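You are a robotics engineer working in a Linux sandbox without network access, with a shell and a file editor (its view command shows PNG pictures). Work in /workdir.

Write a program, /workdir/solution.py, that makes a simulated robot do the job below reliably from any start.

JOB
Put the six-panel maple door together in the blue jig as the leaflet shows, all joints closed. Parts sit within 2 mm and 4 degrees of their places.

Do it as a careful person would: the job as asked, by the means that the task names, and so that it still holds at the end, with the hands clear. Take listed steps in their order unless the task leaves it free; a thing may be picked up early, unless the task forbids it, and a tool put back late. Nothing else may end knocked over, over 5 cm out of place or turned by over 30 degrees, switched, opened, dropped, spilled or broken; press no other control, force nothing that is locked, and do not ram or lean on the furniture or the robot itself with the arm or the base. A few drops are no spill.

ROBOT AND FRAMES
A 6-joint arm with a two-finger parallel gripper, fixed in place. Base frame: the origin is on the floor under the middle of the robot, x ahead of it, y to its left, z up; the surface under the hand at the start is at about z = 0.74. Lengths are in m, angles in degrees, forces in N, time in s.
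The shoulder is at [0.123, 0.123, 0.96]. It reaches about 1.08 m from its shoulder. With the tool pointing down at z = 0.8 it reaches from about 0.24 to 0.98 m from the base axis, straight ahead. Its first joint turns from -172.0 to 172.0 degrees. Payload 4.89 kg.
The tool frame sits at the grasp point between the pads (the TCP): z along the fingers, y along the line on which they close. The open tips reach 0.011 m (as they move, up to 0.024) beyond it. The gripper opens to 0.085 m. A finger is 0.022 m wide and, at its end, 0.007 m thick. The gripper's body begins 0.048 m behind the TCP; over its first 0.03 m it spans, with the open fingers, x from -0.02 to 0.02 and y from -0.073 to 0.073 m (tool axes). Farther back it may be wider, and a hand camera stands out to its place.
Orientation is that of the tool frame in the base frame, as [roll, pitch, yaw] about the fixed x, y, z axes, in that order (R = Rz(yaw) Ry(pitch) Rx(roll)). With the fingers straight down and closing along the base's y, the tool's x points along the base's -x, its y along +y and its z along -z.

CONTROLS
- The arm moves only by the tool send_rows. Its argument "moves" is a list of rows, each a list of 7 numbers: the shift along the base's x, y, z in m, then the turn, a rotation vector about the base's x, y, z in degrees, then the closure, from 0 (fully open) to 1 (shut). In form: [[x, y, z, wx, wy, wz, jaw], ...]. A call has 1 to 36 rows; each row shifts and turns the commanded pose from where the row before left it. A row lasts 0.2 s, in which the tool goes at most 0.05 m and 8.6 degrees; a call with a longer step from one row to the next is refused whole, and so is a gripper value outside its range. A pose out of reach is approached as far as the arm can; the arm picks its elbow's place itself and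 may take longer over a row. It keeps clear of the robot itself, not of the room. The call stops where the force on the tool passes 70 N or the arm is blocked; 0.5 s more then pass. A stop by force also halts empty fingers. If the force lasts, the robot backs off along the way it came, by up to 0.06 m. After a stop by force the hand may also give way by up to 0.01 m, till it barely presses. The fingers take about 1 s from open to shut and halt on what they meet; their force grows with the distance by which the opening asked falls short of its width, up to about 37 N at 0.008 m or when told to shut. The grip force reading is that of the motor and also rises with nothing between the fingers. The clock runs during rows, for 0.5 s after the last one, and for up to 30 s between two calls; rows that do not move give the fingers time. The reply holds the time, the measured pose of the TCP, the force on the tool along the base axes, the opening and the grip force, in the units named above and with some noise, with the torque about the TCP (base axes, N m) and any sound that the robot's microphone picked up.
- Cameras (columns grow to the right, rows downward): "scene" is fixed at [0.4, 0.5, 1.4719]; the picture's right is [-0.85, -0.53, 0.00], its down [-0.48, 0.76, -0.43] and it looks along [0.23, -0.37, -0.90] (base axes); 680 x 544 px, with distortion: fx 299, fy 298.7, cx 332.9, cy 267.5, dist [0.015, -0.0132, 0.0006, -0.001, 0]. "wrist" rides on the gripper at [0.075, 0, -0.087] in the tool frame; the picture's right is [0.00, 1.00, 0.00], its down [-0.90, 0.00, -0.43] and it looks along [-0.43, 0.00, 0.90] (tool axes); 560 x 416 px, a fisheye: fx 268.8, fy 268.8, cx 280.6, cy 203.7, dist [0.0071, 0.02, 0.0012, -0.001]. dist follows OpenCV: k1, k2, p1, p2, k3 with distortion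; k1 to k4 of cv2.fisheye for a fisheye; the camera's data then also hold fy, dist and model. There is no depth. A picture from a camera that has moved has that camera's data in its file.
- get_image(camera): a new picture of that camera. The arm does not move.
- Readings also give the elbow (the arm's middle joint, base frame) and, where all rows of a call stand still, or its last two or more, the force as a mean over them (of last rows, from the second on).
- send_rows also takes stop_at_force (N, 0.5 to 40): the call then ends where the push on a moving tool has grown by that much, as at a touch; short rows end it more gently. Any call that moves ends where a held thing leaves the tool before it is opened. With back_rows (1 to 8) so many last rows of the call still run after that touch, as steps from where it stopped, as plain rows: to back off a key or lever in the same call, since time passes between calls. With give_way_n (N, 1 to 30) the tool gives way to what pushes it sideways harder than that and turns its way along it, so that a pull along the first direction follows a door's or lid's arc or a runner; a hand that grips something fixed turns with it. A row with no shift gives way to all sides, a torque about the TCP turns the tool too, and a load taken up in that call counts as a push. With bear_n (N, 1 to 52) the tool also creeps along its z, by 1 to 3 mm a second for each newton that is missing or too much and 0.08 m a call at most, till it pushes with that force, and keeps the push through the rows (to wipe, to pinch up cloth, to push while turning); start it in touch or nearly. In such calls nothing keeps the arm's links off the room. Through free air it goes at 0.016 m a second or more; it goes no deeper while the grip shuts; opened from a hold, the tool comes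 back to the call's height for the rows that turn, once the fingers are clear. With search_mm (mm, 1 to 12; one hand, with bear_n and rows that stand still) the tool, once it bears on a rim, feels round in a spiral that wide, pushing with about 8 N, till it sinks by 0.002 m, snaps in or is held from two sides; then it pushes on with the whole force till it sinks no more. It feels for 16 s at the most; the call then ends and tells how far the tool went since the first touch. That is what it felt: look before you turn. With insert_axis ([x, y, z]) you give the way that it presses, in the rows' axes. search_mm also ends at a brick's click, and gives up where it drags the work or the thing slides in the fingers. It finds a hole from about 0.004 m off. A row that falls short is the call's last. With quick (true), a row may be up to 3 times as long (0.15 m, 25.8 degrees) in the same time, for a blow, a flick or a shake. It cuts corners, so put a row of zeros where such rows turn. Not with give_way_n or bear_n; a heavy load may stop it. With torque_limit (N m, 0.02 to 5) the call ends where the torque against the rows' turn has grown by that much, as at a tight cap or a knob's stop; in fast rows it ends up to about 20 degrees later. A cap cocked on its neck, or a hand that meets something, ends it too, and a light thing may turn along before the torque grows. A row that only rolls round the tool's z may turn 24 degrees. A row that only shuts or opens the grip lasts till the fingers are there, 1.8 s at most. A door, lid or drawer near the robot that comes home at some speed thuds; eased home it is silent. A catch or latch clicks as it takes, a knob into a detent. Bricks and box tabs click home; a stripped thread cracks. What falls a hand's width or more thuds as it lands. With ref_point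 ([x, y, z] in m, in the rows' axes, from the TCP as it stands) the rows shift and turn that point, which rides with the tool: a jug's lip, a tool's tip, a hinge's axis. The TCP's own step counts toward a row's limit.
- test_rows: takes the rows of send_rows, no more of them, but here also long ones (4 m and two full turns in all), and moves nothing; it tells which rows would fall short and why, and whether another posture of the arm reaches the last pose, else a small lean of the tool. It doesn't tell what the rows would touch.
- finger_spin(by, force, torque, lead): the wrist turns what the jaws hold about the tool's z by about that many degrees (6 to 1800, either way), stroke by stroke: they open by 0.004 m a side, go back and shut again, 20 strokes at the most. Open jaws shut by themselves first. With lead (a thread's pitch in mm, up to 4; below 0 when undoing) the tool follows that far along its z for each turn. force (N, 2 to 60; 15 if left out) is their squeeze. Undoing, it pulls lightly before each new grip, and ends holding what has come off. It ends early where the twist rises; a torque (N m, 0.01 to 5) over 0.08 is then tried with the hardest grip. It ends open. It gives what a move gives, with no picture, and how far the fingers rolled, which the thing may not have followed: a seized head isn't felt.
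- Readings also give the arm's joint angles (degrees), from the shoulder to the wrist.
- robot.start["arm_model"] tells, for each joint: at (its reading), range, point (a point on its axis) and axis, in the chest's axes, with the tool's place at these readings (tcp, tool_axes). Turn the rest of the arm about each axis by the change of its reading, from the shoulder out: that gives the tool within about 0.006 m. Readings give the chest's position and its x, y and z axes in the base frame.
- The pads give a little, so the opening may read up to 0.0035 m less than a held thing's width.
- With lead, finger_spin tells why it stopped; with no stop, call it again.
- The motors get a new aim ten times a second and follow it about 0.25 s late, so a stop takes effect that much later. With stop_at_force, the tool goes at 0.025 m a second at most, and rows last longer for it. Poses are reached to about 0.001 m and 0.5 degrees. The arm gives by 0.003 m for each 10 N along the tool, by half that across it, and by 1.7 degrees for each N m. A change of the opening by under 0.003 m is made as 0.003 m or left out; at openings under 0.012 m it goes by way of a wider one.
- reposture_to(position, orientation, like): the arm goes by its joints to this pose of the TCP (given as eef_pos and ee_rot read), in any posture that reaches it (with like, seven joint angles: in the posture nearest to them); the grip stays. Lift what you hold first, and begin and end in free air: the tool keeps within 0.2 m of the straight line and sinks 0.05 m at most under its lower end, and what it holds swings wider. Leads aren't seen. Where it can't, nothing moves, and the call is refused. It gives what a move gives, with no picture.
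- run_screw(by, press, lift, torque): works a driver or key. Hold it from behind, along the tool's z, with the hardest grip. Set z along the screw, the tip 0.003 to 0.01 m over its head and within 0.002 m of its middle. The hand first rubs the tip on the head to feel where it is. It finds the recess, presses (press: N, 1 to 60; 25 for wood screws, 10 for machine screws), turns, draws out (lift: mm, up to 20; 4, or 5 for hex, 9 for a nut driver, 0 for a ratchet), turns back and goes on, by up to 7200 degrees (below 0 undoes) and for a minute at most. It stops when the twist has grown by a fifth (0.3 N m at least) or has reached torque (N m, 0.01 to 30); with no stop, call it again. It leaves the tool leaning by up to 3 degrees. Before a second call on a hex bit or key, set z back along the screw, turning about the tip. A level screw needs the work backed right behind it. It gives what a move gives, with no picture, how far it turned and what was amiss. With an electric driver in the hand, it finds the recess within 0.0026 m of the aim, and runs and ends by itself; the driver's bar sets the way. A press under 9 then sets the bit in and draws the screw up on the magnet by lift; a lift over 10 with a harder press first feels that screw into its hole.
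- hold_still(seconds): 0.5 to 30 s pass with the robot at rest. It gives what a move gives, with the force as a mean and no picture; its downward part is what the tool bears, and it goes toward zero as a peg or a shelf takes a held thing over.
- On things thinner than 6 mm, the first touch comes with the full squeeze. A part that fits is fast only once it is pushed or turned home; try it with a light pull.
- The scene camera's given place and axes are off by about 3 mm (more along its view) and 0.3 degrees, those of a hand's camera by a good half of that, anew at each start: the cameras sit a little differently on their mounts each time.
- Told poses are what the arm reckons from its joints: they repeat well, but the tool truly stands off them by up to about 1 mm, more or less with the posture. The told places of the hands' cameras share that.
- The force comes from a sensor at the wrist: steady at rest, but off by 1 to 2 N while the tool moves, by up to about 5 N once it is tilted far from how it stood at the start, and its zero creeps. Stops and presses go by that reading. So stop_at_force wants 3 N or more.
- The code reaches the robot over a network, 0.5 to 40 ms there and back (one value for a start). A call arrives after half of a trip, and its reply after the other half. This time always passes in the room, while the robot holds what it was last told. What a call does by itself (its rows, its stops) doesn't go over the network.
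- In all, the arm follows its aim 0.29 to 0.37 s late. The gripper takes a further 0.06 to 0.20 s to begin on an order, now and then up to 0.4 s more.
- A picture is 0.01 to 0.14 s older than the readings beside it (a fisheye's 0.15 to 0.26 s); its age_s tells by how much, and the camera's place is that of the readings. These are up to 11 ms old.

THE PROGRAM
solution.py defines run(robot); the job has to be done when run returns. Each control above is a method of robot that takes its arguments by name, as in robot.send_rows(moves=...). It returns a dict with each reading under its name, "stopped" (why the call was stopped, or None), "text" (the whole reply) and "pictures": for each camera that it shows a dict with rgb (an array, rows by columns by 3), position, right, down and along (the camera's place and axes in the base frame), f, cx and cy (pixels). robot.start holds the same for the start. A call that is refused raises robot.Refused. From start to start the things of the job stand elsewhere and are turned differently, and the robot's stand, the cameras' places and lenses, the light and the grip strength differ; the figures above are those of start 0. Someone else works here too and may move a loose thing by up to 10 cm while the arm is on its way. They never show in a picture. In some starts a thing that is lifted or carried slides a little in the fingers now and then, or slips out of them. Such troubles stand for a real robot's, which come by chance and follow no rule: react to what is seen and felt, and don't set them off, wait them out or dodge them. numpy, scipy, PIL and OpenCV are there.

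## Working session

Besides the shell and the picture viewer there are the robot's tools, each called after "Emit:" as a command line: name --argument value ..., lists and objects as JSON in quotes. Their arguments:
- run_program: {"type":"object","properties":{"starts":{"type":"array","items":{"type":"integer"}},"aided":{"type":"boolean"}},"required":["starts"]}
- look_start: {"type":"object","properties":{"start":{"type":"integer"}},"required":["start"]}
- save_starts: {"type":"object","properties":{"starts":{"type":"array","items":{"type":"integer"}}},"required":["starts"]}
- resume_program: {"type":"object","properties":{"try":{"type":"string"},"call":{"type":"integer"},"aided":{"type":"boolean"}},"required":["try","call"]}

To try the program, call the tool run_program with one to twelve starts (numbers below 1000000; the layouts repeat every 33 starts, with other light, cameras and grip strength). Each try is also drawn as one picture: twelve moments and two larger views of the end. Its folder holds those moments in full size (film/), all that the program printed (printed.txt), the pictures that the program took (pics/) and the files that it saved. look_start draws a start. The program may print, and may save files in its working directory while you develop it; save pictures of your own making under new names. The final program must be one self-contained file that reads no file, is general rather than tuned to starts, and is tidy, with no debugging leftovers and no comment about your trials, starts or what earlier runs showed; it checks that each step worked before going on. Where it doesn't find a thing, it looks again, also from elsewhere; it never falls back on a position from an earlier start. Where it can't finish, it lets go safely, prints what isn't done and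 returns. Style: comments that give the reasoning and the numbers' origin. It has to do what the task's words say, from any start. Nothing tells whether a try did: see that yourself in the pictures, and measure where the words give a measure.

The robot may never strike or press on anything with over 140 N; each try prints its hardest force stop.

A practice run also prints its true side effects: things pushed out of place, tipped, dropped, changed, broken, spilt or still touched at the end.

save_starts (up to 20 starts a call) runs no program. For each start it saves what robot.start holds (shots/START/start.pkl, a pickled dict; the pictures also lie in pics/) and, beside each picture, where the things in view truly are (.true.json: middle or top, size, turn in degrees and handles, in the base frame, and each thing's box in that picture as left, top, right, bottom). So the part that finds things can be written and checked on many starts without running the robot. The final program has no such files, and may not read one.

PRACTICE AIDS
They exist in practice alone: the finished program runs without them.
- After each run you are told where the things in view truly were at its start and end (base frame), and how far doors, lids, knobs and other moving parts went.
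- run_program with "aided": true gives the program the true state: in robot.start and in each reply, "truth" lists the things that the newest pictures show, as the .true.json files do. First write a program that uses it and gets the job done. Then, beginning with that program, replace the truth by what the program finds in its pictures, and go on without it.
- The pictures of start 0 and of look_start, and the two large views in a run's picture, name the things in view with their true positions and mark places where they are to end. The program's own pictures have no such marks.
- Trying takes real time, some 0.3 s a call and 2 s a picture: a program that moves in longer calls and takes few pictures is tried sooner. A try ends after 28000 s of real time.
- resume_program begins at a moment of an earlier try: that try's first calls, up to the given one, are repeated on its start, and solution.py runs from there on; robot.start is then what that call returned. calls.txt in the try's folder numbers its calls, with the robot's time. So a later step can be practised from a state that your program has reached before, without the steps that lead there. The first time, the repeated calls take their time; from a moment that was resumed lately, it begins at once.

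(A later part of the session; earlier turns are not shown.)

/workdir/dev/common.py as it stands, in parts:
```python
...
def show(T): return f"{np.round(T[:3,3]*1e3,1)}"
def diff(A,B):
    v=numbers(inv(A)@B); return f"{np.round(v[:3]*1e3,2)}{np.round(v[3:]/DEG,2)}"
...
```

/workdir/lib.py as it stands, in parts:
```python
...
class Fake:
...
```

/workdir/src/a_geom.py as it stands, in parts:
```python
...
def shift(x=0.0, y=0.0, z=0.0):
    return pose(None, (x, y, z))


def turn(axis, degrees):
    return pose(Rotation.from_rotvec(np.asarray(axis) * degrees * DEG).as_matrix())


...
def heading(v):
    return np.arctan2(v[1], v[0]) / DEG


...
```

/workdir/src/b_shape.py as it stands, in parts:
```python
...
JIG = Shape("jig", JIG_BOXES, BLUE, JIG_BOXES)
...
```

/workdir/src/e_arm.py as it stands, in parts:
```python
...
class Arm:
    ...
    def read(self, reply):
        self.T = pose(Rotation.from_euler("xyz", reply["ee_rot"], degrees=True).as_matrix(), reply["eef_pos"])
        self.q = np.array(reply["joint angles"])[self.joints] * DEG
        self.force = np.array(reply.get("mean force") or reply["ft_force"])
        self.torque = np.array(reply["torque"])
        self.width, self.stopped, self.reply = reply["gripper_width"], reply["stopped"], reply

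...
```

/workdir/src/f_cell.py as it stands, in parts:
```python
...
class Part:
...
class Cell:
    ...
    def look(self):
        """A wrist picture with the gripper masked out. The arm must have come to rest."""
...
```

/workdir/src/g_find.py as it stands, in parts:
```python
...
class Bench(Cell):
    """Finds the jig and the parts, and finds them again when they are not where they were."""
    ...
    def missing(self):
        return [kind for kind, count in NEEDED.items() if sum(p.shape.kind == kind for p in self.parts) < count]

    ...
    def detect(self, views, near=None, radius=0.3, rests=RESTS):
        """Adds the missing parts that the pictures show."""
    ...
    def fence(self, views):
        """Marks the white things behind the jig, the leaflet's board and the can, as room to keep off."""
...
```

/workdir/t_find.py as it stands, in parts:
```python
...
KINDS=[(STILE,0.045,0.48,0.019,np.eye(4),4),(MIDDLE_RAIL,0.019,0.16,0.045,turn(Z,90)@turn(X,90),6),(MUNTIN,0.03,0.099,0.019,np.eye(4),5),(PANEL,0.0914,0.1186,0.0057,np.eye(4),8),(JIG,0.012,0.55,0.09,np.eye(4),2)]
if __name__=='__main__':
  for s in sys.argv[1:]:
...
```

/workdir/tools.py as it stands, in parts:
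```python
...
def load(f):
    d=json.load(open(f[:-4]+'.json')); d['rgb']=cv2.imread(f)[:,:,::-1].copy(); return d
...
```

```bash
cd /workdir && cat src/e_arm.py src/f_cell.py
```

```text
# ---------------------------------------------------------------- the arm

OPEN = 0.0853
# The wrist camera in the tool frame, as the robot's description gives it.
CAMERA = pose(np.array([[0, 1, 0], [-0.9028, 0, -0.43], [-0.43, 0, 0.9028]]).T, (0.075, 0, -0.087))


class Trouble(Exception):
    """A step did not work; the text says why."""


class Arm:
    """The robot's moves and readings, with a model of its joints to plan them."""

    def __init__(self, robot):
        self.robot = robot
        start, model = robot.start, robot.start["arm_model"]
        chest = shift(*start["chest position"])
        self.joints = [i for i, axis in enumerate(model["axis"]) if any(axis)]
        self.axes = unit(np.array(model["axis"])[self.joints])
        self.points = apply(chest, np.array(model["point"])[self.joints])
        self.home = np.array(model["at"])[self.joints] * DEG
        self.limits = np.array(model["range"])[self.joints] * DEG
        self.home_tool = chest @ pose(Rotation.from_matrix(np.array(model["tool_axes"]).T).as_matrix(), model["tcp"])
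        self.cross = np.cross(np.eye(3), self.axes[:, None])
        self.jaw = 0.0
        self.read(start)
        self.aim = self.T           # the pose that the rows so far add up to

    def read(self, reply):
        self.T = pose(Rotation.from_euler("xyz", reply["ee_rot"], degrees=True).as_matrix(), reply["eef_pos"])
        self.q = np.array(reply["joint angles"])[self.joints] * DEG
        self.force = np.array(reply.get("mean force") or reply["ft_force"])
        self.torque = np.array(reply["torque"])
        self.width, self.stopped, self.reply = reply["gripper_width"], reply["stopped"], reply

    def chain(self, q):
        """The tool's pose, and each joint's point and axis, at the joint angles q."""
        angle = (q - self.home)[:, None, None]
        turns = np.eye(3) + np.sin(angle) * self.cross + (1 - np.cos(angle)) * self.cross @ self.cross
        R, t, points, axes = np.eye(3), np.zeros(3), [], []
        for step, point, axis in zip(turns, self.points, self.axes):
            points.append(R @ point + t)
            axes.append(R @ axis)
            R = R @ step
            t = points[-1] - R @ point
        return pose(R, t) @ self.home_tool, np.array(points), np.array(axes)

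    def solve(self, T):
        """Joint angles for a tool pose in the arm's present kind of posture, or None."""
        q = self.home.copy()
        q[0] += (heading(T[:3, 3] - self.points[0]) - heading(self.home_tool[:3, 3] - self.points[0])) * DEG
        x = self.chain(q)[0][:3, :3].T @ T[:3, :3]
        q[5] += np.arctan2(x[1, 0] - x[0, 1], x[0, 0] + x[1, 1])
        for _ in range(25):
            tool, points, axes = self.chain(q)
            error = np.r_[T[:3, 3] - tool[:3, 3], Rotation.from_matrix(T[:3, :3] @ tool[:3, :3].T).as_rotvec()]
            if np.abs(error).max() < 2e-5:
                q[5] = (q[5] + np.pi) % (2 * np.pi) - np.pi
                # Stay off the stops, off the straight elbow and off the wrist's dead point.
                inside = (np.abs(q - self.limits.mean(1)) < np.ptp(self.limits, axis=1) / 2 - 4 * DEG).all()
                return q if inside and q[2] > 14 * DEG and np.sin(q[4]) > 0.25 else None
            J = np.c_[np.cross(axes, tool[:3, 3] - points), axes].T
            step = np.linalg.solve(J.T @ J + 1e-5 * np.eye(6), J.T @ error)
            q += step * min(1, 0.4 / np.abs(step).max())
            q[2] = max(q[2], 5 * DEG)
        return None

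    def links(self, q):
        """Blocks round the forearm and the wrist's three housings, which are 80 mm thick."""
        tool, points, axes = self.chain(q)
        wrist = tool[:3, 3] - 0.242 * tool[:3, 2]       # where the last two axes meet
        rows = []
        for a, b, across, past in ((points[2], points[3], axes[3], 0.045), (points[3], points[4], axes[4], 0.05),
                                   (points[4], wrist, axes[3], 0.055), (wrist, wrist + 0.03 * tool[:3, 2], axes[4], 0.05)):
            along = unit(b - a)
            across = unit(np.cross(along, across))
            rows.append(np.r_[(a + b) / 2, np.linalg.norm(b - a) / 2 + past, 0.044, 0.044,
                              along, across, np.cross(along, across)])
        return np.array(rows)

    def send(self, poses, still=0, **options):
        """One row to each pose, then rows at rest. False if the robot stopped the move."""
        rows = []
        for T in [*poses, *[poses[-1] if poses else self.aim] * still]:
            twist = Rotation.from_matrix(T[:3, :3] @ self.aim[:3, :3].T).as_rotvec(degrees=True)
            rows.append([float(v) for v in (*(T[:3, 3] - self.aim[:3, 3]), *twist, self.jaw)])
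            self.aim = T
        for first in range(0, len(rows), 36):
            self.read(self.robot.send_rows(moves=rows[first:first + 36], **options))
            if self.stopped:
                self.aim = self.T
                return False
        return True

    def steps(self, start, goal, step):
        """Poses along the straight way, at most `step` apart (turns: as if on a lever of 0.15 m)."""
        way, angle = apart(start, goal)
        count = int(max(way / step, angle / min(6.0, step * 400)) + 0.999) or 1
        return [between(start, goal, (i + 1) / count) for i in range(count)]

    def line(self, goal, step=0.03, **options):
        return self.send(self.steps(self.aim, goal, step), **options)

    def settle(self):
        """In free air, takes out what the robot's running sum of the rows has drifted from ours."""
        way, angle = apart(self.T, self.aim)
        # Poses are reached on a grid of about 1 mm and half a degree; less than that is no drift.
        if way > 0.95 * MM or angle > 0.5:
            goal, self.aim = self.aim, self.T
            self.line(goal, still=2)

    def swing(self, stations):
        """Joint angles row by row along straight lines in joint space, easing in and out of each."""
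        rows = []
        for a, b in zip(stations, stations[1:]):
            rough = [self.chain(a + (b - a) * s)[0] for s in np.linspace(0, 1, 5)]
            way, angle = np.max([apart(A, B) for A, B in zip(rough, rough[1:])], 0) * 4
            # The easing's peak speed is 1.5 times the mean; a row may go 50 mm and 8.6 degrees.
            count = int(1.5 * max(way / 0.046, angle / 8.0)) + 1
            rows += [a + (b - a) * s * s * (3 - 2 * s) for s in np.arange(1, count + 1) / count]
        return rows

    def grip(self, opening):
        self.jaw = float(np.clip(1 - opening / OPEN, 0, 1))
        self.send([], still=1)


# ---------------------------------------------------------------- the arm among the things on the bench

class Part:
    def __init__(self, shape, T):
        self.shape, self.T = shape, T
        self.fitted = False                         # it is in its place in the door
        self.known = shape.kind in ("muntin", "panel")      # it is clear which faces are grooved
        self.shades = [(0.0, 1.0), (0.0, 1.0)]      # the sharpest looks at its two narrow faces

    def blocks(self, T=None):
        return blocks(self.shape.hull, self.T if T is None else T)


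class Cell:
    """What is known of the bench, and the looks and free moves that rest on it."""

    def __init__(self, robot):
        self.arm = Arm(robot)
        self.bench = 0.74           # the task's figure, refined on the jig
        self.mount = np.eye(4)      # the wrist camera's true pose in its told one
        self.jig = None
        self.parts, self.keep_off = [], []
        self.held, self.hold = None, None       # the part in the fingers, and its pose in the tool frame

    def look(self):
        """A wrist picture with the gripper masked out. The arm must have come to rest."""
        view = View(self.arm.robot.get_image(camera="wrist")["pictures"]["wrist"])
        view.T, view.tool = view.told @ self.mount, view.told @ inv(CAMERA)
        hand = np.zeros(view.valid.shape, np.uint8)
        for points in hand_outline(self.arm.width):
            cv2.fillConvexPoly(hand, cv2.convexHull(view.project(apply(view.tool, points)).astype(np.int32)), 1)
        view.valid[cv2.dilate(hand, np.ones((9, 9))) > 0] = 0
        if self.held:
            self.held.T = view.tool @ self.hold
        return view

    def others(self, part):
        """Shapes and poses of what may hide a part."""
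        return [(p.shape, p.T) for p in [*self.parts, self.jig] if p and p is not part]

    def obstacles(self, *without):
        table = blocks([(0.3, 1.5), (-1.0, 1.2), (0, self.bench)], np.eye(4))
        return np.vstack([table, *self.keep_off, *[p.blocks() for p in [*self.parts, self.jig]
                                                   if p and p is not self.held and p not in without]])

    def body(self, q, T=None, width=None, load=True):
        """Blocks of the arm and the hand, and of what it holds."""
        T = self.arm.chain(q)[0] if T is None else T
        rows = [self.arm.links(q), blocks(hand_boxes(self.arm.width if width is None else width), T)]
        return np.vstack(rows + [self.held.blocks(T @ self.hold)] if load and self.held else rows)

    def room(self, T, width=None, things=None, load=True):
        """The gap that arm, hand and load would have at a tool pose; far below zero if out of reach."""
        q = self.arm.solve(T)
        return -1.0 if q is None else clearance(self.body(q, T, width, load), self.obstacles() if things is None else things)

    def raised(self, T, up, back):
        """Joint angles for a pose moved up and toward the arm's foot, farther back if out of reach."""
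        inward = unit((self.arm.points[0] - T[:3, 3]) * [1, 1, 0])
        for more in np.arange(0, 0.2, 0.02):
            q = self.arm.solve(shift(*(up * Z + (back + more) * inward)) @ T)
            if q is not None:
                return q
        return None

    def route(self, goal):
        """Rows of joint angles to a pose that keep clear of everything, or None."""
        arm, things = self.arm, self.obstacles()
        first, last = self.raised(arm.T, 0, 0), arm.solve(goal)
        if first is None or last is None:
            return None
        ends = [(T, clearance(self.body(q), things) - 2 * MM) for T, q in ((arm.T, first), (goal, last))]

        def free(a, b):
            for q in arm.swing([a, (a + b) / 2, b]):
                T = arm.chain(q)[0]
                # 25 mm on the way covers the arm's lag; near the ends, what the ends themselves have.
                need = min(0.025, *(gap + 0.15 * apart(T, end)[0] for end, gap in ends))
                if clearance(self.body(q, T), things, 0.03) < need:
                    return False
            return True
        if free(first, last):
            return arm.swing([first, last])
        detours = [(0, 0), (0.05, 0), (0.1, 0), (0.05, 0.1), (0.17, 0), (0.12, 0.12), (0, 0.1), (0.25, 0.05), (0.2, 0.22)]
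        vias = [[q for q in (self.raised(T, *d) for d in detours) if q is not None and free(end, q)]
                for T, end in ((arm.T, first), (goal, last))]
        for i, j in sorted(itertools.product(*(range(len(v)) for v in vias)), key=sum):
            if free(vias[0][i], vias[1][j]):
                return arm.swing([first, vias[0][i], vias[1][j], last])
        return None

    def travel(self, goal):
        """Takes the tool through free air to a pose and lets it come to rest."""
        rows = self.route(goal)
        if rows is None:
            raise Trouble("no free way for the arm")
        if not self.arm.send([self.arm.chain(q)[0] for q in rows], still=2):
            raise Trouble(f"the arm was stopped: {self.arm.stopped}")
        self.arm.settle()

    def calibrate(self, views):
        """Fits the jig's pose and the camera's mount together: only the true mount suits all the views."""
        v, start = np.zeros(12), self.jig.T
        # The task gives the mount to about 2 mm and 0.2 degrees; the jig is flat on the bench.
        prior = np.r_[spread(2, 2, 2, 0.25, 0.25, 0.25), spread(5, 5, 1, 0.05, 0.05, 1)]

        def set_up(v):
            self.mount, self.jig.T = motion(v[:6]), start @ motion(v[6:])
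            for view in views:
                view.T = view.told @ self.mount
        for reach in (6, 4, 2.5, 1.5, 1.25):
            lines = [Outline(view, JIG, self.jig.T, self.others(self.jig), within=0.33) for view in views]
            for line in lines:
                line.measure(reach)

            def misfit(v):
                set_up(v)
                return np.concatenate([line.misfit(self.jig.T) for line in lines])
            v, _ = least_squares(misfit, np.concatenate([line.weight for line in lines]), v, prior, reach)
            set_up(v)
        self.bench = self.jig.T[2, 3]
```

```bash
cd /workdir && cat src/g_find.py dev/common.py lib.py build.py
```

```text
# ---------------------------------------------------------------- finding things

class Rest:
    """A way in which a shape stands, and the level rectangle that then shows from above (mm)."""

    def __init__(self, shape, attitude, top, length, width, least):
        self.shape, self.attitude, self.least = shape, attitude, least
        self.top, self.length, self.width = top * MM, length * MM, width * MM
        self.middle = 0.0 if shape is JIG else self.top - np.abs(attitude[2, :3]) @ shape.half


UPRIGHT, ON_SIDE = np.eye(4), turn(X, 90)
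RAIL_FLAT = turn(Z, 90) @ ON_SIDE
JIG_REST = Rest(JIG, UPRIGHT, 11.1, 549.4, 89, 25)
RESTS = [Rest(STILE, turn(X, 180), 45, 480, 19, 22), Rest(MIDDLE_RAIL, RAIL_FLAT, 19, 160, 45, 20),
         Rest(MUNTIN, UPRIGHT, 30, 99.2, 19, 17), Rest(PANEL, UPRIGHT, 91.4, 118.6, 5.7, 36)]     # panel in its holder
NEEDED = {"stile": 2, "rail": 4, "muntin": 3, "panel": 6}


def facing(target, distance, slant, yaw):
    """The tool pose whose camera sees a point `slant` degrees off the vertical, from the side `yaw`.

    The point then lies 10 degrees off the fingers' direction, amid the picture's unhidden part.
    """
    T = pointing_down(yaw, 10 - slant)
    eye = target - distance * (T @ turn(Y, -10))[:3, 2]
    return shift(*(eye - T[:3, :3] @ CAMERA[:3, 3])) @ T


def groove_shade(view, part, face, others):
    """How bright the middle of a narrow face is against its rims: (pixels from middle to rim, ratio)."""
    half = part.shape.half
    line = face * half + np.linspace(-0.65, 0.65, 21)[:, None] * half * (half == half.max())
    points = apply(part.T, line[:, None] + np.array([-6.3, 0, 6.3])[:, None] * MM * Y)
    uv = view.project(points)
    good = view.shows(uv).all(1) & (unit(view.eye - points[:, 1]) @ (part.T[:3, :3] @ face) > 0.35)
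    for shape, T in others:
        good &= ~shape.hides(T, view.eye, points.reshape(-1, 3)).reshape(-1, 3).any(1)
    if good.sum() < 7:
        return 0.0, 1.0
    light = sample(view.smooth, uv[good]).sum(-1) + 1
    return (np.median(np.linalg.norm(uv[good, 0] - uv[good, 2], axis=1)) / 2,
            np.median(2 * light[:, 1] / (light[:, 0] + light[:, 2])))


class Bench(Cell):
    """Finds the jig and the parts, and finds them again when they are not where they were."""

    def loose(self, kind):
        return [p for p in self.parts if p.shape.kind == kind and not p.fitted]

    def missing(self):
        return [kind for kind, count in NEEDED.items() if sum(p.shape.kind == kind for p in self.parts) < count]

    def look_at(self, target, choices):
        """A picture of a point from the first of some (distance, slant, yaw) that the arm can take."""
        for choice in choices:
            goal = facing(target, *choice)
            if self.room(goal) > 0.012 and self.route(goal) is not None:
                self.travel(goal)
                return self.look()
        return None

    def overlook(self, target, distance=0.38):
        """A picture of the bench round a point, from as steeply above as the arm reaches."""
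        toward = heading(self.arm.points[0] - target)
        return self.look_at(target, [(distance, slant, yaw) for slant in (12, 22, 32, 42, 50)
                                     for yaw in (180, toward)])

    def rest_fit(self, part, views, T=None, reach=3.0):
        """Fits a part that rests on the bench: it may have slid and turned, but stays level."""
        T = part.T if T is None else T
        up = np.abs(T[2, :3]) > 0.7
        prior = np.r_[np.where(up, 0.5, 5) * MM, np.where(up, 3, 0.05) * DEG]
        fit = Fit(views, part.shape, T, prior, self.others(part), reach=reach)
        twist = numbers(fit.T @ inv(T))[5] / DEG
        fit.T = pose((turn(Z, twist) @ T)[:3, :3], (*fit.T[:2, 3], T[2, 3]))
        return fit

    def candidates(self, view, rest, near, radius):
        """Parts that a picture may show in one way of standing, with their scores."""
        found = find_rectangles(view, self.bench + rest.top, rest.length, rest.width, rest.shape.colour,
                                near, radius, rest.least)
        return [(score, view, Part(rest.shape, T @ shift(0, 0, rest.middle - rest.top) @ rest.attitude))
                for score, T in found[:8]]

    def detect(self, views, near=None, radius=0.3, rests=RESTS):
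        """Adds the missing parts that the pictures show."""
        for rest in rests:
            if rest.shape.kind not in self.missing():
                continue
            found = [c for view in views for c in self.candidates(view, rest, view.middle(self.bench) if near is None else near, radius)]
            for score, view, part in sorted(found, key=lambda c: -c[0]):
                taken = np.vstack([p.blocks() for p in [*self.parts, self.jig]])
                if rest.shape.kind not in self.missing() or clearance(part.blocks(), taken) < -2 * MM:
                    continue
                fit = self.rest_fit(part, [view])
                if fit.support > 0.6 and fit.count > 20:
                    part.T = fit.T
                    self.parts.append(part)
                    self.note_grooves(part, views)

    def note_grooves(self, part, views):
        """Keeps the sharpest look at each narrow face of a stile or rail, and turns the model to suit."""
        if part.shape.kind not in ("stile", "rail") or part.known:
            return
        faces = (Z, -Z) if part.shape is STILE else (X, -X)
        for view, (index, face) in itertools.product(views, enumerate(faces)):
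            part.shades[index] = max(part.shades[index], groove_shade(view, part, face, self.others(part)))
        # A groove shows from two pixels on, as a line far darker than its rims.
        grooved = [None if pixels < 2.0 else ratio < 0.85 for pixels, ratio in part.shades]
        if part.shape is STILE and grooved != [None, None]:
            part.known = True
            if grooved[0] is False or grooved[1] is True:
                part.T = part.T @ turn(X, 180)
        elif False in grooved:
            part.shape, part.known = END_RAIL, True
            if grooved[0] is False:
                part.T = part.T @ turn(Z, 180)
        elif grooved == [True, True]:
            part.known = True

    def identify(self, kind):
        """Looks at the narrow faces of stiles or rails until it is clear where their grooves are."""
        for side, part in itertools.product((0, 1), self.loose(kind)):
            rails = [p for p in self.parts if p.shape.kind == "rail"]
            if kind == "rail" and sum(p.shape is END_RAIL for p in rails) == 2:
                for rail in rails:
                    rail.known = True       # the other two are the middle rails
            if part.known:
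                continue
            # The face toward the robot comes first: the arm reaches that side more easily.
            normal = part.T[:3, 2 if kind == "stile" else 0]
            normal = normal * np.sign(normal @ (self.arm.points[0] - part.T[:3, 3])) * (1 - 2 * side)
            yaw = heading(normal) if abs(normal[2]) < 0.5 else 180
            view = self.look_at(part.T[:3, 3], [(distance, slant, yaw + swerve) for swerve in (0, 25, -25, 45, -45)
                                                for distance, slant in ((0.22, 45), (0.2, 30), (0.28, 55))])
            for other in self.loose(kind) if view else []:
                if self.confirm(other, view):
                    self.note_grooves(other, [view])

    def confirm(self, part, view):
        """Whether the picture shows a resting part about where it is thought to be; refines its pose."""
        fit = self.rest_fit(part, [view], reach=5.0)
        if fit.support > 0.6 and fit.count > 20:
            part.T = fit.T
            return True
        return False

    def find_jig(self):
        """Finds the jig, then calibrates the camera on it with the hand turned four ways."""
        for y, x in itertools.product((0.17, -0.15, 0.5), (0.72, 0.9)):
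            view = self.overlook(np.array([x, y, self.bench]), 0.42)
            for _, _, jig in self.candidates(view, JIG_REST, (x, y), 0.25)[:2] if view else []:
                if self.confirm(jig, view):
                    break
            else:
                continue
            # The door's frame: x along the jig, y toward the robot.
            jig.T = jig.T @ turn(Z, 0 if jig.T[:3, 1] @ jig.T[:3, 3] < 0 else 180)
            self.jig = jig
            break
        else:
            raise Trouble("the jig is not to be seen")
        views = [view]
        for x, y, yaw, tilt in ((170, 10, 90, 0), (-170, -10, 90, -45), (-170, -20, 90, 0), (-170, 0, 0, 0), (-150, 0, 180, 0)):
            goal = self.jig.T @ shift(x * MM, y * MM, 0.135) @ pointing_down(yaw, tilt)
            if self.room(goal) > 0.02:
                self.travel(goal)
                views.append(self.look())
        self.calibrate(views)
        return views

    def tour(self):
        """Pictures of the whole bench, which reaches 0.7 m to each side of the jig and 0.4 m behind it."""
        for x, y in ((-0.45, 0.13), (-0.45, -0.12), (-0.1, -0.18), (0.0, 0.16), (0.43, 0.14), (0.4, -0.06)):
            view = self.overlook(apply(self.jig.T, (x, y, 0)))
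            if view:
                yield view

    def fence(self, views):
        """Marks the white things behind the jig, the leaflet's board and the can, as room to keep off."""
        gx, gy = np.meshgrid(np.arange(-0.68, 0.68, 0.005), np.arange(-0.06, -0.41, -0.005))
        points = apply(self.jig.T, np.stack([gx, gy, 0 * gx], -1))
        white, seen = np.zeros(gx.shape), np.zeros(gx.shape)
        for view in views:
            uv = view.project(points)
            shown = view.shows(uv) & (unit(view.eye - points)[..., 2] > 0.45)
            red, _, blue = np.moveaxis(sample(view.smooth, uv), -1, 0)
            white += shown & (blue > 0.8 * red) & (red > 125)
            seen += shown
        kernel = np.ones((5, 5), np.uint8)
        mask = cv2.morphologyEx((white > 0.5 * seen).astype(np.uint8), cv2.MORPH_CLOSE, kernel)
        count, labels = cv2.connectedComponents(cv2.morphologyEx(mask, cv2.MORPH_OPEN, kernel))
        for blob in (labels == i for i in range(1, count)):
            columns = blob.any(0)
            foot = np.c_[gx[0, columns], gy[blob.argmax(0)[columns], 0]]       # its outline toward the robot
            if len(foot) > 50:
                # The board leans back by a third of a right angle from its lower edge, and is 0.3 m high.
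                edge = foot[foot[:, 1] > foot[:, 1].max() - 0.07]
                dx, dy, x, y = cv2.fitLine(edge.astype(np.float32), cv2.DIST_L1, 0, 0.01, 0.01).ravel()
                T = self.jig.T @ shift(x, y) @ turn(Z, np.arctan(dy / dx) / DEG) @ turn(X, 25)
                self.keep_off.append(blocks([(edge[0, 0] - x - 0.02, edge[-1, 0] - x + 0.02), (-0.2, 0.005), (0, 0.32)], T))
            elif blob.sum() > 100:
                x, y = foot[foot[:, 1].argmax()]
                self.keep_off.append(blocks([(x - 0.08, x + 0.07), (y - 0.13, y + 0.03), (0, 0.14)], self.jig.T))

    def survey(self):
        views = self.find_jig()
        views += list(self.tour())
        self.fence(views)
        self.detect(views[-6:])
import pickle, json, time, os, sys
np.set_printoptions(precision=2, suppress=True, linewidth=170)
def show(T): return f"{np.round(T[:3,3]*1e3,1)}"
def diff(A,B):
    v=numbers(inv(A)@B); return f"{np.round(v[:3]*1e3,2)}{np.round(v[3:]/DEG,2)}"
def draw(view,name,items,scale=2):
    im=cv2.resize(view.rgb.astype(np.uint8)[:,:,::-1],None,fx=scale,fy=scale,interpolation=cv2.INTER_CUBIC)
    for shape,T,others,sides in items:
        o=Outline(view,shape,T,others,sides)
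        for p in o.uv: cv2.circle(im,tuple(int(round(x)) for x in (p+0.5)*scale-0.5),1,(0,255,0),-1)
    cv2.imwrite(name,im)
def save(cell,name):
    r=cell.arm.robot; cell.arm.robot=None
    d=dict(cell.__dict__); d['arm']=dict(cell.arm.__dict__); d['arm'].pop('reply')
    ps=[cell.jig]+cell.parts
    d['held']=ps.index(cell.held) if cell.held else None
    d['parts']=[{**p.__dict__,'shape':p.shape.name} for p in ps]; d.pop('jig')
    d={k:v for k,v in d.items() if k not in ('views',)}
    pickle.dump(d,open(name+'.pkl','wb')); cell.arm.robot=r
    print('SAVED',name,'clock',cell.arm.reply['clock'])
def restore(robot,path,cls=None):
    d=pickle.load(open(path,'rb')); c=object.__new__(cls or Cell); c.__dict__.update(d)
    c.arm=object.__new__(Arm); c.arm.__dict__.update(d['arm']); c.arm.robot=robot
    S={s.name:s for s in globals().values() if isinstance(s,Shape)}
    ps=[]
    for x in d['parts']:
        p=Part(S[x['shape']],x['T']); p.__dict__.update({**x,'shape':p.shape}); ps.append(p)
    c.jig,c.parts=ps[0],ps[1:]; c.held=None if d['held'] is None else ps[d['held']]
    if 'eef_pos' in robot.start: c.arm.read(robot.start)
    return c
def seed(cell,n,jig):
    S={'maple stile':STILE,'end rail':END_RAIL,'middle rail':MIDDLE_RAIL,'door panel':PANEL,'maple muntin':MUNTIN}
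    for t in json.load(open(f'/workdir/shots/{n}/pics/000_scene.true.json'))['things']:
        if t['name'] in S: cell.parts.append(Part(S[t['name']],shift(*t['centre'])@turn(Z,t['yaw'])@turn(X,t['tilt'])))
    cell.jig=Part(JIG,shift(*jig,0.74)@turn(Z,90))
def state(a,tag,ref=None):
    print(tag,diff(ref,a.T) if ref is not None else show(a.T),'F',a.force,'Tq',a.torque,'w',round(a.width*1e3,1),a.stopped or '', 't',a.reply['clock'])
import glob,sys,json,os,time,pickle
exec(''.join(open(p).read() for p in sorted(glob.glob('/workdir/src/[a-y]_*.py'))))
from tools import load
np.set_printoptions(precision=3,suppress=True,linewidth=160)
class Fake:
    def __init__(s,n=0): s.start=pickle.load(open(f'/workdir/shots/{n}/start.pkl','rb'))
import sys,glob
parts=sorted(glob.glob('/workdir/src/[a-y]_*.py'))
src=''.join(open(p).read() for p in parts)
if len(sys.argv)>1:
    src+='\n\n'+open('/workdir/dev/common.py').read()+'\n\n'+open(f'/workdir/dev/{sys.argv[1]}.py').read()
compile(src,'solution','exec')
open('/workdir/solution.py','w').write(src); print(len(src.splitlines()),'lines')
```

View /workdir/start0/pics/000_scene.png

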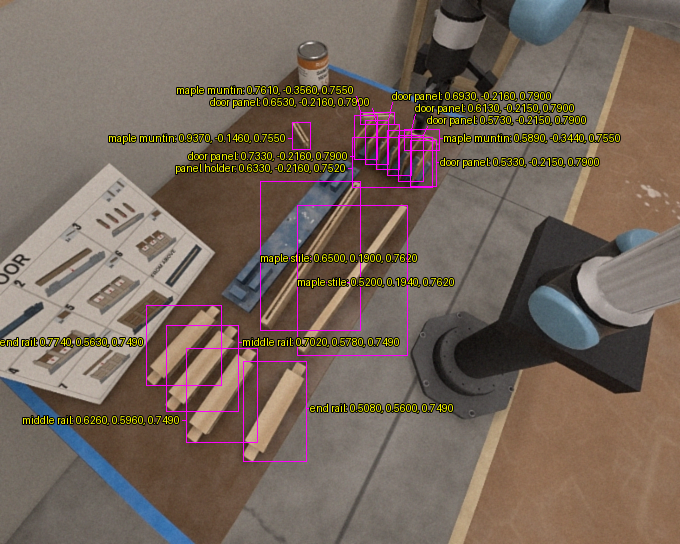

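```bash
cd /workdir && cat t_cal.py tools.py dev/e4.py dev/e1.py dev/e2.py; ls runs runs/015_start1 runs/015_start1/pics; python3 -c "
import json
d=json.load(open('shots/1/pics/000_scene.true.json'))
print(d.keys())
for t in d['things']: print({k:v for k,v in t.items() if k!='box'})
"
```

```text
from lib import *
src=open('dev/common.py').read(); exec(src)
class R:
    def __init__(s,files): s.files=list(files); s.start=Fake().start
    def get_image(s,camera): return {'pictures':{'wrist':load(s.files.pop(0))}}
F=sorted(glob.glob('runs/010_start0/pics/*wrist.png'))[1:6]
c=Cell(R(F)); seed(c,0,(0.74,0.15)); D=c.jig.T
V=[c.look() for f in F]
c.calibrate(V); print('mount',diff(np.eye(4),c.mount),'jig',diff(D,c.jig.T))
import json,cv2,numpy as np
def load(f):
    d=json.load(open(f[:-4]+'.json')); d['rgb']=cv2.imread(f)[:,:,::-1].copy(); return d
def proj(d,P):
    R=np.stack([d['right'],d['down'],d['along']],1); u,_,v=np.linalg.svd(R); R=u@v
    c=(np.asarray(P)-d['position'])@R
    if d['model']=='fisheye':
        r=np.hypot(c[...,0],c[...,1]); t=np.arctan2(r,c[...,2]); k=d['dist']
        td=t*(1+k[0]*t**2+k[1]*t**4+k[2]*t**6+k[3]*t**8); s=td/np.maximum(r,1e-9)
        return np.stack([d['cx']+d['f']*s*c[...,0],d['cy']+d['fy']*s*c[...,1]],-1)
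    x,y=c[...,0]/c[...,2],c[...,1]/c[...,2]; r2=x*x+y*y;k=d['dist']; q=1+k[0]*r2+k[1]*r2**2+k[4]*r2**3
    return np.stack([d['cx']+d['f']*(x*q+2*k[2]*x*y+k[3]*(r2+2*x*x)),d['cy']+d['fy']*(y*q+k[2]*(r2+2*y*y)+2*k[3]*x*y)],-1)
def ortho(d,c,yaw,L,W,res=0.0001,grid=0.01):
    a=np.radians(yaw); e1=np.array([np.cos(a),np.sin(a),0]); e2=np.array([np.sin(a),-np.cos(a),0])
    u=np.arange(-L/2,L/2,res); v=np.arange(-W/2,W/2,res)
    P=np.array(c)+u[None,:,None]*e1+v[:,None,None]*e2
    m=proj(d,P).astype(np.float32)
    im=cv2.remap(d['rgb'],m[...,0],m[...,1],cv2.INTER_CUBIC)[:,:,::-1].copy()
    if grid:
        for g in np.arange(-np.floor(L/2/grid),L/2/grid):
            x=int(round((g*grid+L/2)/res)); cv2.line(im,(x,0),(x,12),(0,255,0),1); cv2.putText(im,'%d'%round(g*grid*1000),(x+2,22),0,0.4,(0,255,0))
        for g in np.arange(-np.floor(W/2/grid),W/2/grid):
            y=int(round((g*grid+W/2)/res)); cv2.line(im,(0,y),(12,y),(0,255,0),1); cv2.putText(im,'%d'%round(g*grid*1000),(14,y+4),0,0.4,(0,255,0))
    return im
def run(robot):
    c=Bench(robot); t=time.time()
    views=c.find_jig(); n=len(views); views+=list(c.tour())
    pickle.dump((n,[(v.told,v.T) for v in views],c.jig.T,c.mount),open('views.pkl','wb'))
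    print('mount',diff(np.eye(4),c.mount),show(c.jig.T),len(views),time.time()-t)
def run(robot):
    c=Cell(robot); a=c.arm; seed(c,0,(0.74,0.15))
    D=c.jig.T; views=[]
    for x,y,z,yaw,tilt in ((-170,-20,130,90,0),(-170,0,130,0,0),(-170,0,130,180,0),(-170,0,130,90,-45),(170,-20,130,90,0)):
        c.travel(D@shift(x*MM,y*MM,z*MM)@pointing_down(yaw,tilt)); views.append(c.look()); print('res',diff(a.aim,a.T))
    t=time.time(); c.calibrate(views); print('mount',diff(np.eye(4),c.mount),'jig',diff(D,c.jig.T),time.time()-t)
    D=c.jig.T
    p=c.parts[0]
    if p.T[:3,0]@D[:3,0]<0: p.T=p.T@turn(Z,180)
    a.grip(0.042)
    G=shift(0,0,0.0225-0.022+0.022)@pointing_down(0)
    c.travel(p.T@shift(0,0,0.07)@G); v=c.look()
    f=Fit([v],STILE,p.T,spread(3,3,.5,.05,.05,1),c.others(p),reach=5); print('stile',diff(p.T,f.T),f.support,f.count,f.sigma*1e3); p.T=f.T
    a.line(p.T@shift(0,0,0.03)@G); a.line(p.T@G,step=0.005,stop_at_force=8,still=1); state(a,'at',p.T@G)
    a.grip(0); state(a,'shut',p.T@G)
    c.held,c.hold=p,inv(a.T)@p.T
    a.line(shift(0,0,0.06)@a.aim,step=0.015,still=2); state(a,'lifted')
    home=D@shift(0,0,0.0345)
    c.travel(home@shift(0,0,0.045)@inv(c.hold))
    def both_():
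        v=c.look(); f=Fit([v],STILE,p.T,spread(2,2,2,.3,2,1),c.others(p),reach=5); print('   inhand',diff(p.T,f.T),round(f.support,2),'rel',diff(home,f.T))
        return v,f
    v,f=both_(); c.hold=inv(v.tool)@f.T
    save(c,'s1')
    for dz in (28,26,24,22,20,18,16,14,12,10,8,6,4,2,0,-2,-4):
        goal=home@shift(0,0,dz*MM)@inv(c.hold)
        a.line(goal,step=0.004,still=2); print(dz,diff(home,a.T@c.hold),a.force,a.torque,a.width)
        if a.force[2]>12: break
    both_()
    a.grip(0.04); c.held=None; p.T=home; state(a,'open'); both_()
    a.line(shift(0,0,0.06)@a.aim,still=2); both_()
def run(robot):
    c=restore(robot,'/workdir/runs/013_start0/s1.pkl'); a=c.arm; D=c.jig.T; p=c.held; a.aim=a.T
    c.held=None; st=p; st.T=D@shift(0.0006,0,0.0347)
    p=c.parts[3]
    off=0.02; tilt=45
    G=pose(np.array([[0,0,-1.],[-1,0,0],[0,1,0]]).T)@shift(-off,0,0)@pointing_down(0,tilt)
    low=(finger_tip(0.045)*np.cos(tilt*DEG)+0.011*np.sin(tilt*DEG))
    G=shift(0,-0.0095+0.0025+low,0)@G
    a.grip(0.062)
    c.travel(p.T@G@shift(0,0,-0.06)); v=c.look()
    f=Fit([v],p.shape,p.T,spread(3,.5,3,.05,1,.05),c.others(p),reach=5); print('rail',diff(p.T,f.T),f.support,f.count,f.sigma*1e3); p.T=f.T
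    a.line(p.T@G@shift(0,0,-0.03)); a.line(p.T@G,step=0.005,stop_at_force=8,still=1)
    a.grip(0); state(a,'shut',p.T@G)
    c.held,c.hold=p,inv(a.T)@p.T
    a.line(shift(0,0,0.06)@a.aim,step=0.015,still=2)
    home=st.T@shift(-0.0725,0,0.1025)
    c.travel(home@shift(0,0,0.030)@inv(c.hold))
    tip=shift(0,0,-0.104)
    def both_(tag):
        v=c.look(); f=Fit([v],p.shape,p.T,spread(.3,.5,.5,3,.3,.5),c.others(p),sides=True,reach=5); c.hold=inv(v.tool)@f.T; d=diff(p.T,f.T); p.T=f.T
        g=Fit([v],STILE,st.T,spread(1,1,.2,.5,.02,.1),c.others(st),reach=4)
        print(tag,'tip',diff(home@tip,p.T@tip),'stile',diff(st.T,g.T),'F',a.force,'slip',d[d.index(']')+1:])
    both_('hover'); save(c,'s2')
    for dx,dy,dzs in ((0,0,(22,18)),(0,1.5,(22,18)),(0,-1.5,(22,18)),(0,2.5,(22,18)),(0,-2.5,(22,18)),(0,3.5,(22,18)),(1.5,0,(18,12,8)),(-2.5,0,(18,12,8)),(3.5,0,(18,12,8)),(0,0,(18,8,2,-2))):
        a.line(home@shift(dx*MM,dy*MM,0.028)@inv(c.hold),still=1); hold=c.hold
        for dz in dzs:
            a.line(home@shift(dx*MM,dy*MM,dz*MM)@inv(hold),step=0.003,still=2); both_(f'{dx} {dy} {dz}')
            if a.force[2]>12: break
        a.line(home@shift(dx*MM,dy*MM,0.028)@inv(hold),still=2); both_('  up')
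runs:
002_start1
003_start0
004_start0
005_start0
006_start0
007_start1
008_start0
009_start0
009_start1
009_start13
009_start14
009_start17
009_start19
009_start2
009_start3
009_start4
009_start5
009_start8
009_start9
010_start0
011_start0
012_start0
013_start0
014_start0
015_start1
015_start14
015_start17
015_start19
015_start2
015_start3
015_start4
015_start9

runs/015_start1:
calls.txt
film
film.png
pics
printed.txt
solution.py
views.pkl

runs/015_start1/pics:
000_scene.json
000_scene.png
000_wrist.json
000_wrist.png
002_wrist.json
002_wrist.png
005_wrist.json
005_wrist.png
007_wrist.json
007_wrist.png
010_wrist.json
010_wrist.png
012_wrist.json
012_wrist.png
016_wrist.json
016_wrist.png
019_wrist.json
019_wrist.png
021_wrist.json
021_wrist.png
024_wrist.json
024_wrist.png
027_wrist.json
027_wrist.png
030_wrist.json
030_wrist.png
033_wrist.json
033_wrist.png
dict_keys(['time_s', 'things'])
{'name': 'maple stile', 'centre': [0.656, 0.145, 0.762], 'size': [0.48, 0.019, 0.045], 'yaw': 95.0, 'tilt': 0, 'foot_top_z': [0.74, 0.785]}
{'name': 'maple stile', 'centre': [0.556, 0.14, 0.762], 'size': [0.48, 0.019, 0.045], 'yaw': -88.0, 'tilt': 180, 'foot_top_z': [0.74, 0.785]}
{'name': 'end rail', 'centre': [0.585, 0.594, 0.749], 'size': [0.045, 0.019, 0.208], 'yaw': -8.0, 'tilt': 90, 'foot_top_z': [0.74, 0.759]}
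{'name': 'middle rail', 'centre': [0.676, 0.593, 0.749], 'size': [0.045, 0.019, 0.208], 'yaw': -2.0, 'tilt': 90, 'foot_top_z': [0.74, 0.759]}
{'name': 'middle rail', 'centre': [0.745, 0.565, 0.749], 'size': [0.045, 0.019, 0.208], 'yaw': 0.0, 'tilt': 90, 'foot_top_z': [0.74, 0.759]}
{'name': 'end rail', 'centre': [0.826, 0.596, 0.749], 'size': [0.045, 0.019, 0.208], 'yaw': -12.0, 'tilt': 90, 'foot_top_z': [0.74, 0.759]}
{'name': 'door panel', 'centre': [0.575, -0.2, 0.79], 'size': [0.119, 0.006, 0.084], 'yaw': -101.0, 'tilt': 0, 'foot_top_z': [0.748, 0.831]}
{'name': 'door panel', 'centre': [0.615, -0.208, 0.79], 'size': [0.119, 0.006, 0.084], 'yaw': -101.0, 'tilt': 0, 'foot_top_z': [0.748, 0.831]}
{'name': 'door panel', 'centre': [0.654, -0.215, 0.79], 'size': [0.119, 0.006, 0.084], 'yaw': -101.0, 'tilt': 0, 'foot_top_z': [0.748, 0.831]}
{'name': 'door panel', 'centre': [0.693, -0.223, 0.79], 'size': [0.119, 0.006, 0.084], 'yaw': -101.0, 'tilt': 0, 'foot_top_z': [0.748, 0.831]}
{'name': 'door panel', 'centre': [0.733, -0.23, 0.79], 'size': [0.119, 0.006, 0.084], 'yaw': -101.0, 'tilt': 0, 'foot_top_z': [0.748, 0.831]}
{'name': 'door panel', 'centre': [0.772, -0.238, 0.79], 'size': [0.119, 0.006, 0.084], 'yaw': -101.0, 'tilt': 0, 'foot_top_z': [0.748, 0.831]}
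{'name': 'maple muntin', 'centre': [0.976, 0.016, 0.755], 'size': [0.119, 0.019, 0.03], 'yaw': 66.0, 'tilt': 0, 'foot_top_z': [0.74, 0.77]}
{'name': 'maple muntin', 'centre': [0.65, -0.379, 0.755], 'size': [0.119, 0.019, 0.03], 'yaw': -124.0, 'tilt': 0, 'foot_top_z': [0.74, 0.77]}
{'name': 'maple muntin', 'centre': [0.939, -0.284, 0.755], 'size': [0.119, 0.019, 0.03], 'yaw': 130.0, 'tilt': 0, 'foot_top_z': [0.74, 0.77]}
{'name': 'panel holder', 'centre': [0.674, -0.219, 0.752], 'size': [0.09, 0.236, 0.024], 'yaw': -101.0, 'tilt': 0, 'foot_top_z': [0.74, 0.764]}
```

```bash
cd /workdir && cat > t_det.py <<'EOF'
from lib import *
exec(open('dev/common.py').read())
def setup(S,run='015'):
    d=f'runs/{run}_start{S}'
    n,poses,jigT,mount=pickle.load(open(d+'/views.pkl','rb'))
    F=sorted(glob.glob(d+'/pics/*wrist.png'))[1:]
    class R:
        start=Fake(S).start
        def get_image(s,camera): return {'pictures':{'wrist':load(F.pop(0))}}
    c=Bench(R()); c.mount=mount; c.jig=Part(JIG,jigT); c.bench=jigT[2,3]
    V=[c.look() for _ in poses]
    return c,V,n
def report(c,S):
    th=json.load(open(f'shots/{S}/pics/000_scene.true.json'))['things']
    for p in c.parts:
        s=f'  {p.shape.name:12s} {show(p.T)} yaw {heading(p.T[:3,np.argmax(p.shape.half)]):.1f} known {p.known} {np.round(p.shades,2).ravel()}'
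        m=[t for t in th if t['name'].split()[-1]==p.shape.kind]
        if m:
            t=min(m,key=lambda t:np.linalg.norm(p.T[:3,3]-t['centre']))
            T=shift(*t['centre'])@turn(Z,t['yaw'])@turn(X,t['tilt'])
            s+=f" | {t['name']} {diff(T,p.T)}"
        print(s)
if __name__=='__main__':
  for S in map(int,sys.argv[1:]):
    c,V,n=setup(S); t=time.time()
    c.fence(V); c.detect(V[n:])
    print(S,'missing',c.missing(),round(time.time()-t,1),'keep',[np.round(b[0,:6],2) for b in c.keep_off]); report(c,S)
EOF
python3 t_det.py 1 2 9
```

```text
1 missing ['muntin'] 4.7 keep [array([1.08, 0.34, 0.84, 0.19, 0.1 , 0.16]), array([ 1.13, -0.45,  0.81,  0.08,  0.08,  0.07])]
  stile        [556.4 139.1 763.5] yaw 92.5 known True [0.   1.   5.12 1.  ] | maple stile [ 0.96 -0.41 -1.49][  0.    -0.   179.54]
  stile        [656.7 144.5 763.5] yaw 94.9 known True [0.   1.   4.62 0.48] | maple stile [-0.54 -0.67  1.49][180.    -0.21  -0.  ]
  middle rail  [744.7 565.6 750.5] yaw 90.0 known False [1.69 1.14 0.   1.  ] | middle rail [-0.26  1.49 -0.57][   0.   -179.97   -0.  ]
  end rail     [825.7 596.3 750.5] yaw 78.5 known True [2.12 1.09 0.   1.  ] | end rail [-0.35  1.49 -0.25][   0.   -179.45   -0.  ]
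  middle rail  [676.  593.5 750.5] yaw 88.1 known False [0. 1. 0. 1.] | middle rail [-0.03  1.49 -0.52][   0.   -179.91   -0.  ]
  middle rail  [585.8 595.  750.5] yaw 82.3 known False [0.   1.   2.32 0.65] | end rail [ 0.63  1.49 -1.14][  -0.   -179.71   -0.  ]
  muntin       [ 649.1 -380.   756. ] yaw 56.3 known True [0. 1. 0. 1.] | maple muntin [ 1.37 -0.17  0.99][  -0.     -0.   -179.71]
  panel        [ 771.8 -237.5  790.7] yaw 79.4 known True [0. 1. 0. 1.] | door panel [-0.42 -0.24  0.69][  -0.     -0.   -179.62]
  panel        [ 613.8 -209.3  790.7] yaw 79.4 known True [0. 1. 0. 1.] | door panel [ 1.5  -0.98  0.69][  -0.     -0.   -179.64]
  panel        [ 653.  -216.4  790.7] yaw 79.4 known True [0. 1. 0. 1.] | door panel [ 1.54 -0.7   0.69][  -0.     -0.   -179.64]
  panel        [ 692.1 -224.1  790.7] yaw 79.3 known True [0. 1. 0. 1.] | door panel [ 1.21 -0.69  0.69][  -0.     -0.   -179.67]
  panel        [ 574.7 -200.9  790.7] yaw 79.4 known True [0. 1. 0. 1.] | door panel [ 0.92 -0.08  0.69][  -0.    -0.  -179.6]
  panel        [ 731.2 -231.4  790.7] yaw 79.4 known True [0. 1. 0. 1.] | door panel [ 1.73 -1.49  0.69][  -0.     -0.   -179.64]
2 missing [] 3.9 keep [array([1.1 , 0.61, 0.84, 0.24, 0.1 , 0.16]), array([ 1.12, -0.34,  0.81,  0.08,  0.08,  0.07])]
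  stile        [558.6 229.5 762.5] yaw 94.1 known True [0.   1.   5.19 1.  ] | maple stile [-0.57  0.31 -0.48][ -0.    -0.   179.86]
  stile        [651.8 190.8 762.5] yaw 88.6 known True [0.   1.   4.69 0.4 ] | maple stile [ 0.2  -1.15  0.48][  0.66 180.     0.  ]
  middle rail  [555.1 700.8 749.5] yaw 93.7 known False [0. 1. 0. 1.] | end rail [-0.87  0.48  0.11][ -0.   179.67   0.  ]
  end rail     [846.1 685.1 749.5] yaw 80.7 known True [2.49 0.91 0.   1.  ] | end rail [-0.89  0.48  0.09][ -0.   179.68   0.  ]
  middle rail  [748.9 647.8 749.5] yaw 95.2 known False [2.5  0.84 0.   1.  ] | middle rail [-1.14  0.48  0.08][   0.   -179.78   -0.  ]
  middle rail  [645.1 650.1 749.5] yaw 100.1 known False [0. 1. 0. 1.] | middle rail [-0.88  0.48 -0.24][   0.   -179.91   -0.  ]
  muntin       [ 624.4 -294.1  755. ] yaw 59.4 known True [0. 1. 0. 1.] | maple muntin [-0.41  0.41 -0.02][0.   0.   0.36]
  muntin       [1072.2  141.7  755. ] yaw 150.4 known True [0. 1. 0. 1.] | maple muntin [ 1.89  0.29 -0.02][0.   0.   0.36]
  muntin       [ 845.  -251.3  755. ] yaw 171.1 known True [0. 1. 0. 1.] | maple muntin [ 0.92  0.46 -0.02][0.   0.   0.13]
  panel        [ 762.8 -145.5  789.7] yaw 82.6 known True [0. 1. 0. 1.] | door panel [-0.38 -1.22 -0.32][  -0.     -0.   -179.43]
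  panel        [ 643.5 -130.3  789.7] yaw 82.6 known True [0. 1. 0. 1.] | door panel [ 0.56 -1.45 -0.32][  -0.     -0.   -179.36]
  panel        [ 604.  -124.7  789.7] yaw 82.6 known True [0. 1. 0. 1.] | door panel [-0.12 -1.05 -0.32][  -0.     -0.   -179.36]
  panel        [ 683.1 -135.4  789.7] yaw 82.7 known True [0. 1. 0. 1.] | door panel [ 0.52 -0.83 -0.32][  -0.     -0.   -179.32]
  panel        [ 722.7 -140.5  789.7] yaw 82.7 known True [0. 1. 0. 1.] | door panel [ 0.66 -1.19 -0.32][  -0.     -0.   -179.33]
  panel        [ 564.4 -118.9  789.7] yaw 82.6 known True [0. 1. 0. 1.] | door panel [-1.02 -0.72 -0.32][  -0.    -0.  -179.4]
9 missing ['muntin'] 3.9 keep [array([1.  , 0.57, 0.84, 0.24, 0.1 , 0.16]), array([ 1.02, -0.4 ,  0.81,  0.08,  0.08,  0.07])]Traceback (most recent call last):
  File "/workdir/t_det.py", line 27, in <module>
    print(S,'missing',c.missing(),round(time.time()-t,1),'keep',[np.round(b[0,:6],2) for b in c.keep_off]); report(c,S)
                                                                                                            ~~~~~~^^^^^
  File "/workdir/t_det.py", line 14, in report
    th=json.load(open(f'shots/{S}/pics/000_scene.true.json'))['things']
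                 ~~~~^^^^^^^^^^^^^^^^^^^^^^^^^^^^^^^^^^^^^^^
FileNotFoundError: [Errno 2] No such file or directory: 'shots/9/pics/000_scene.true.json'
```

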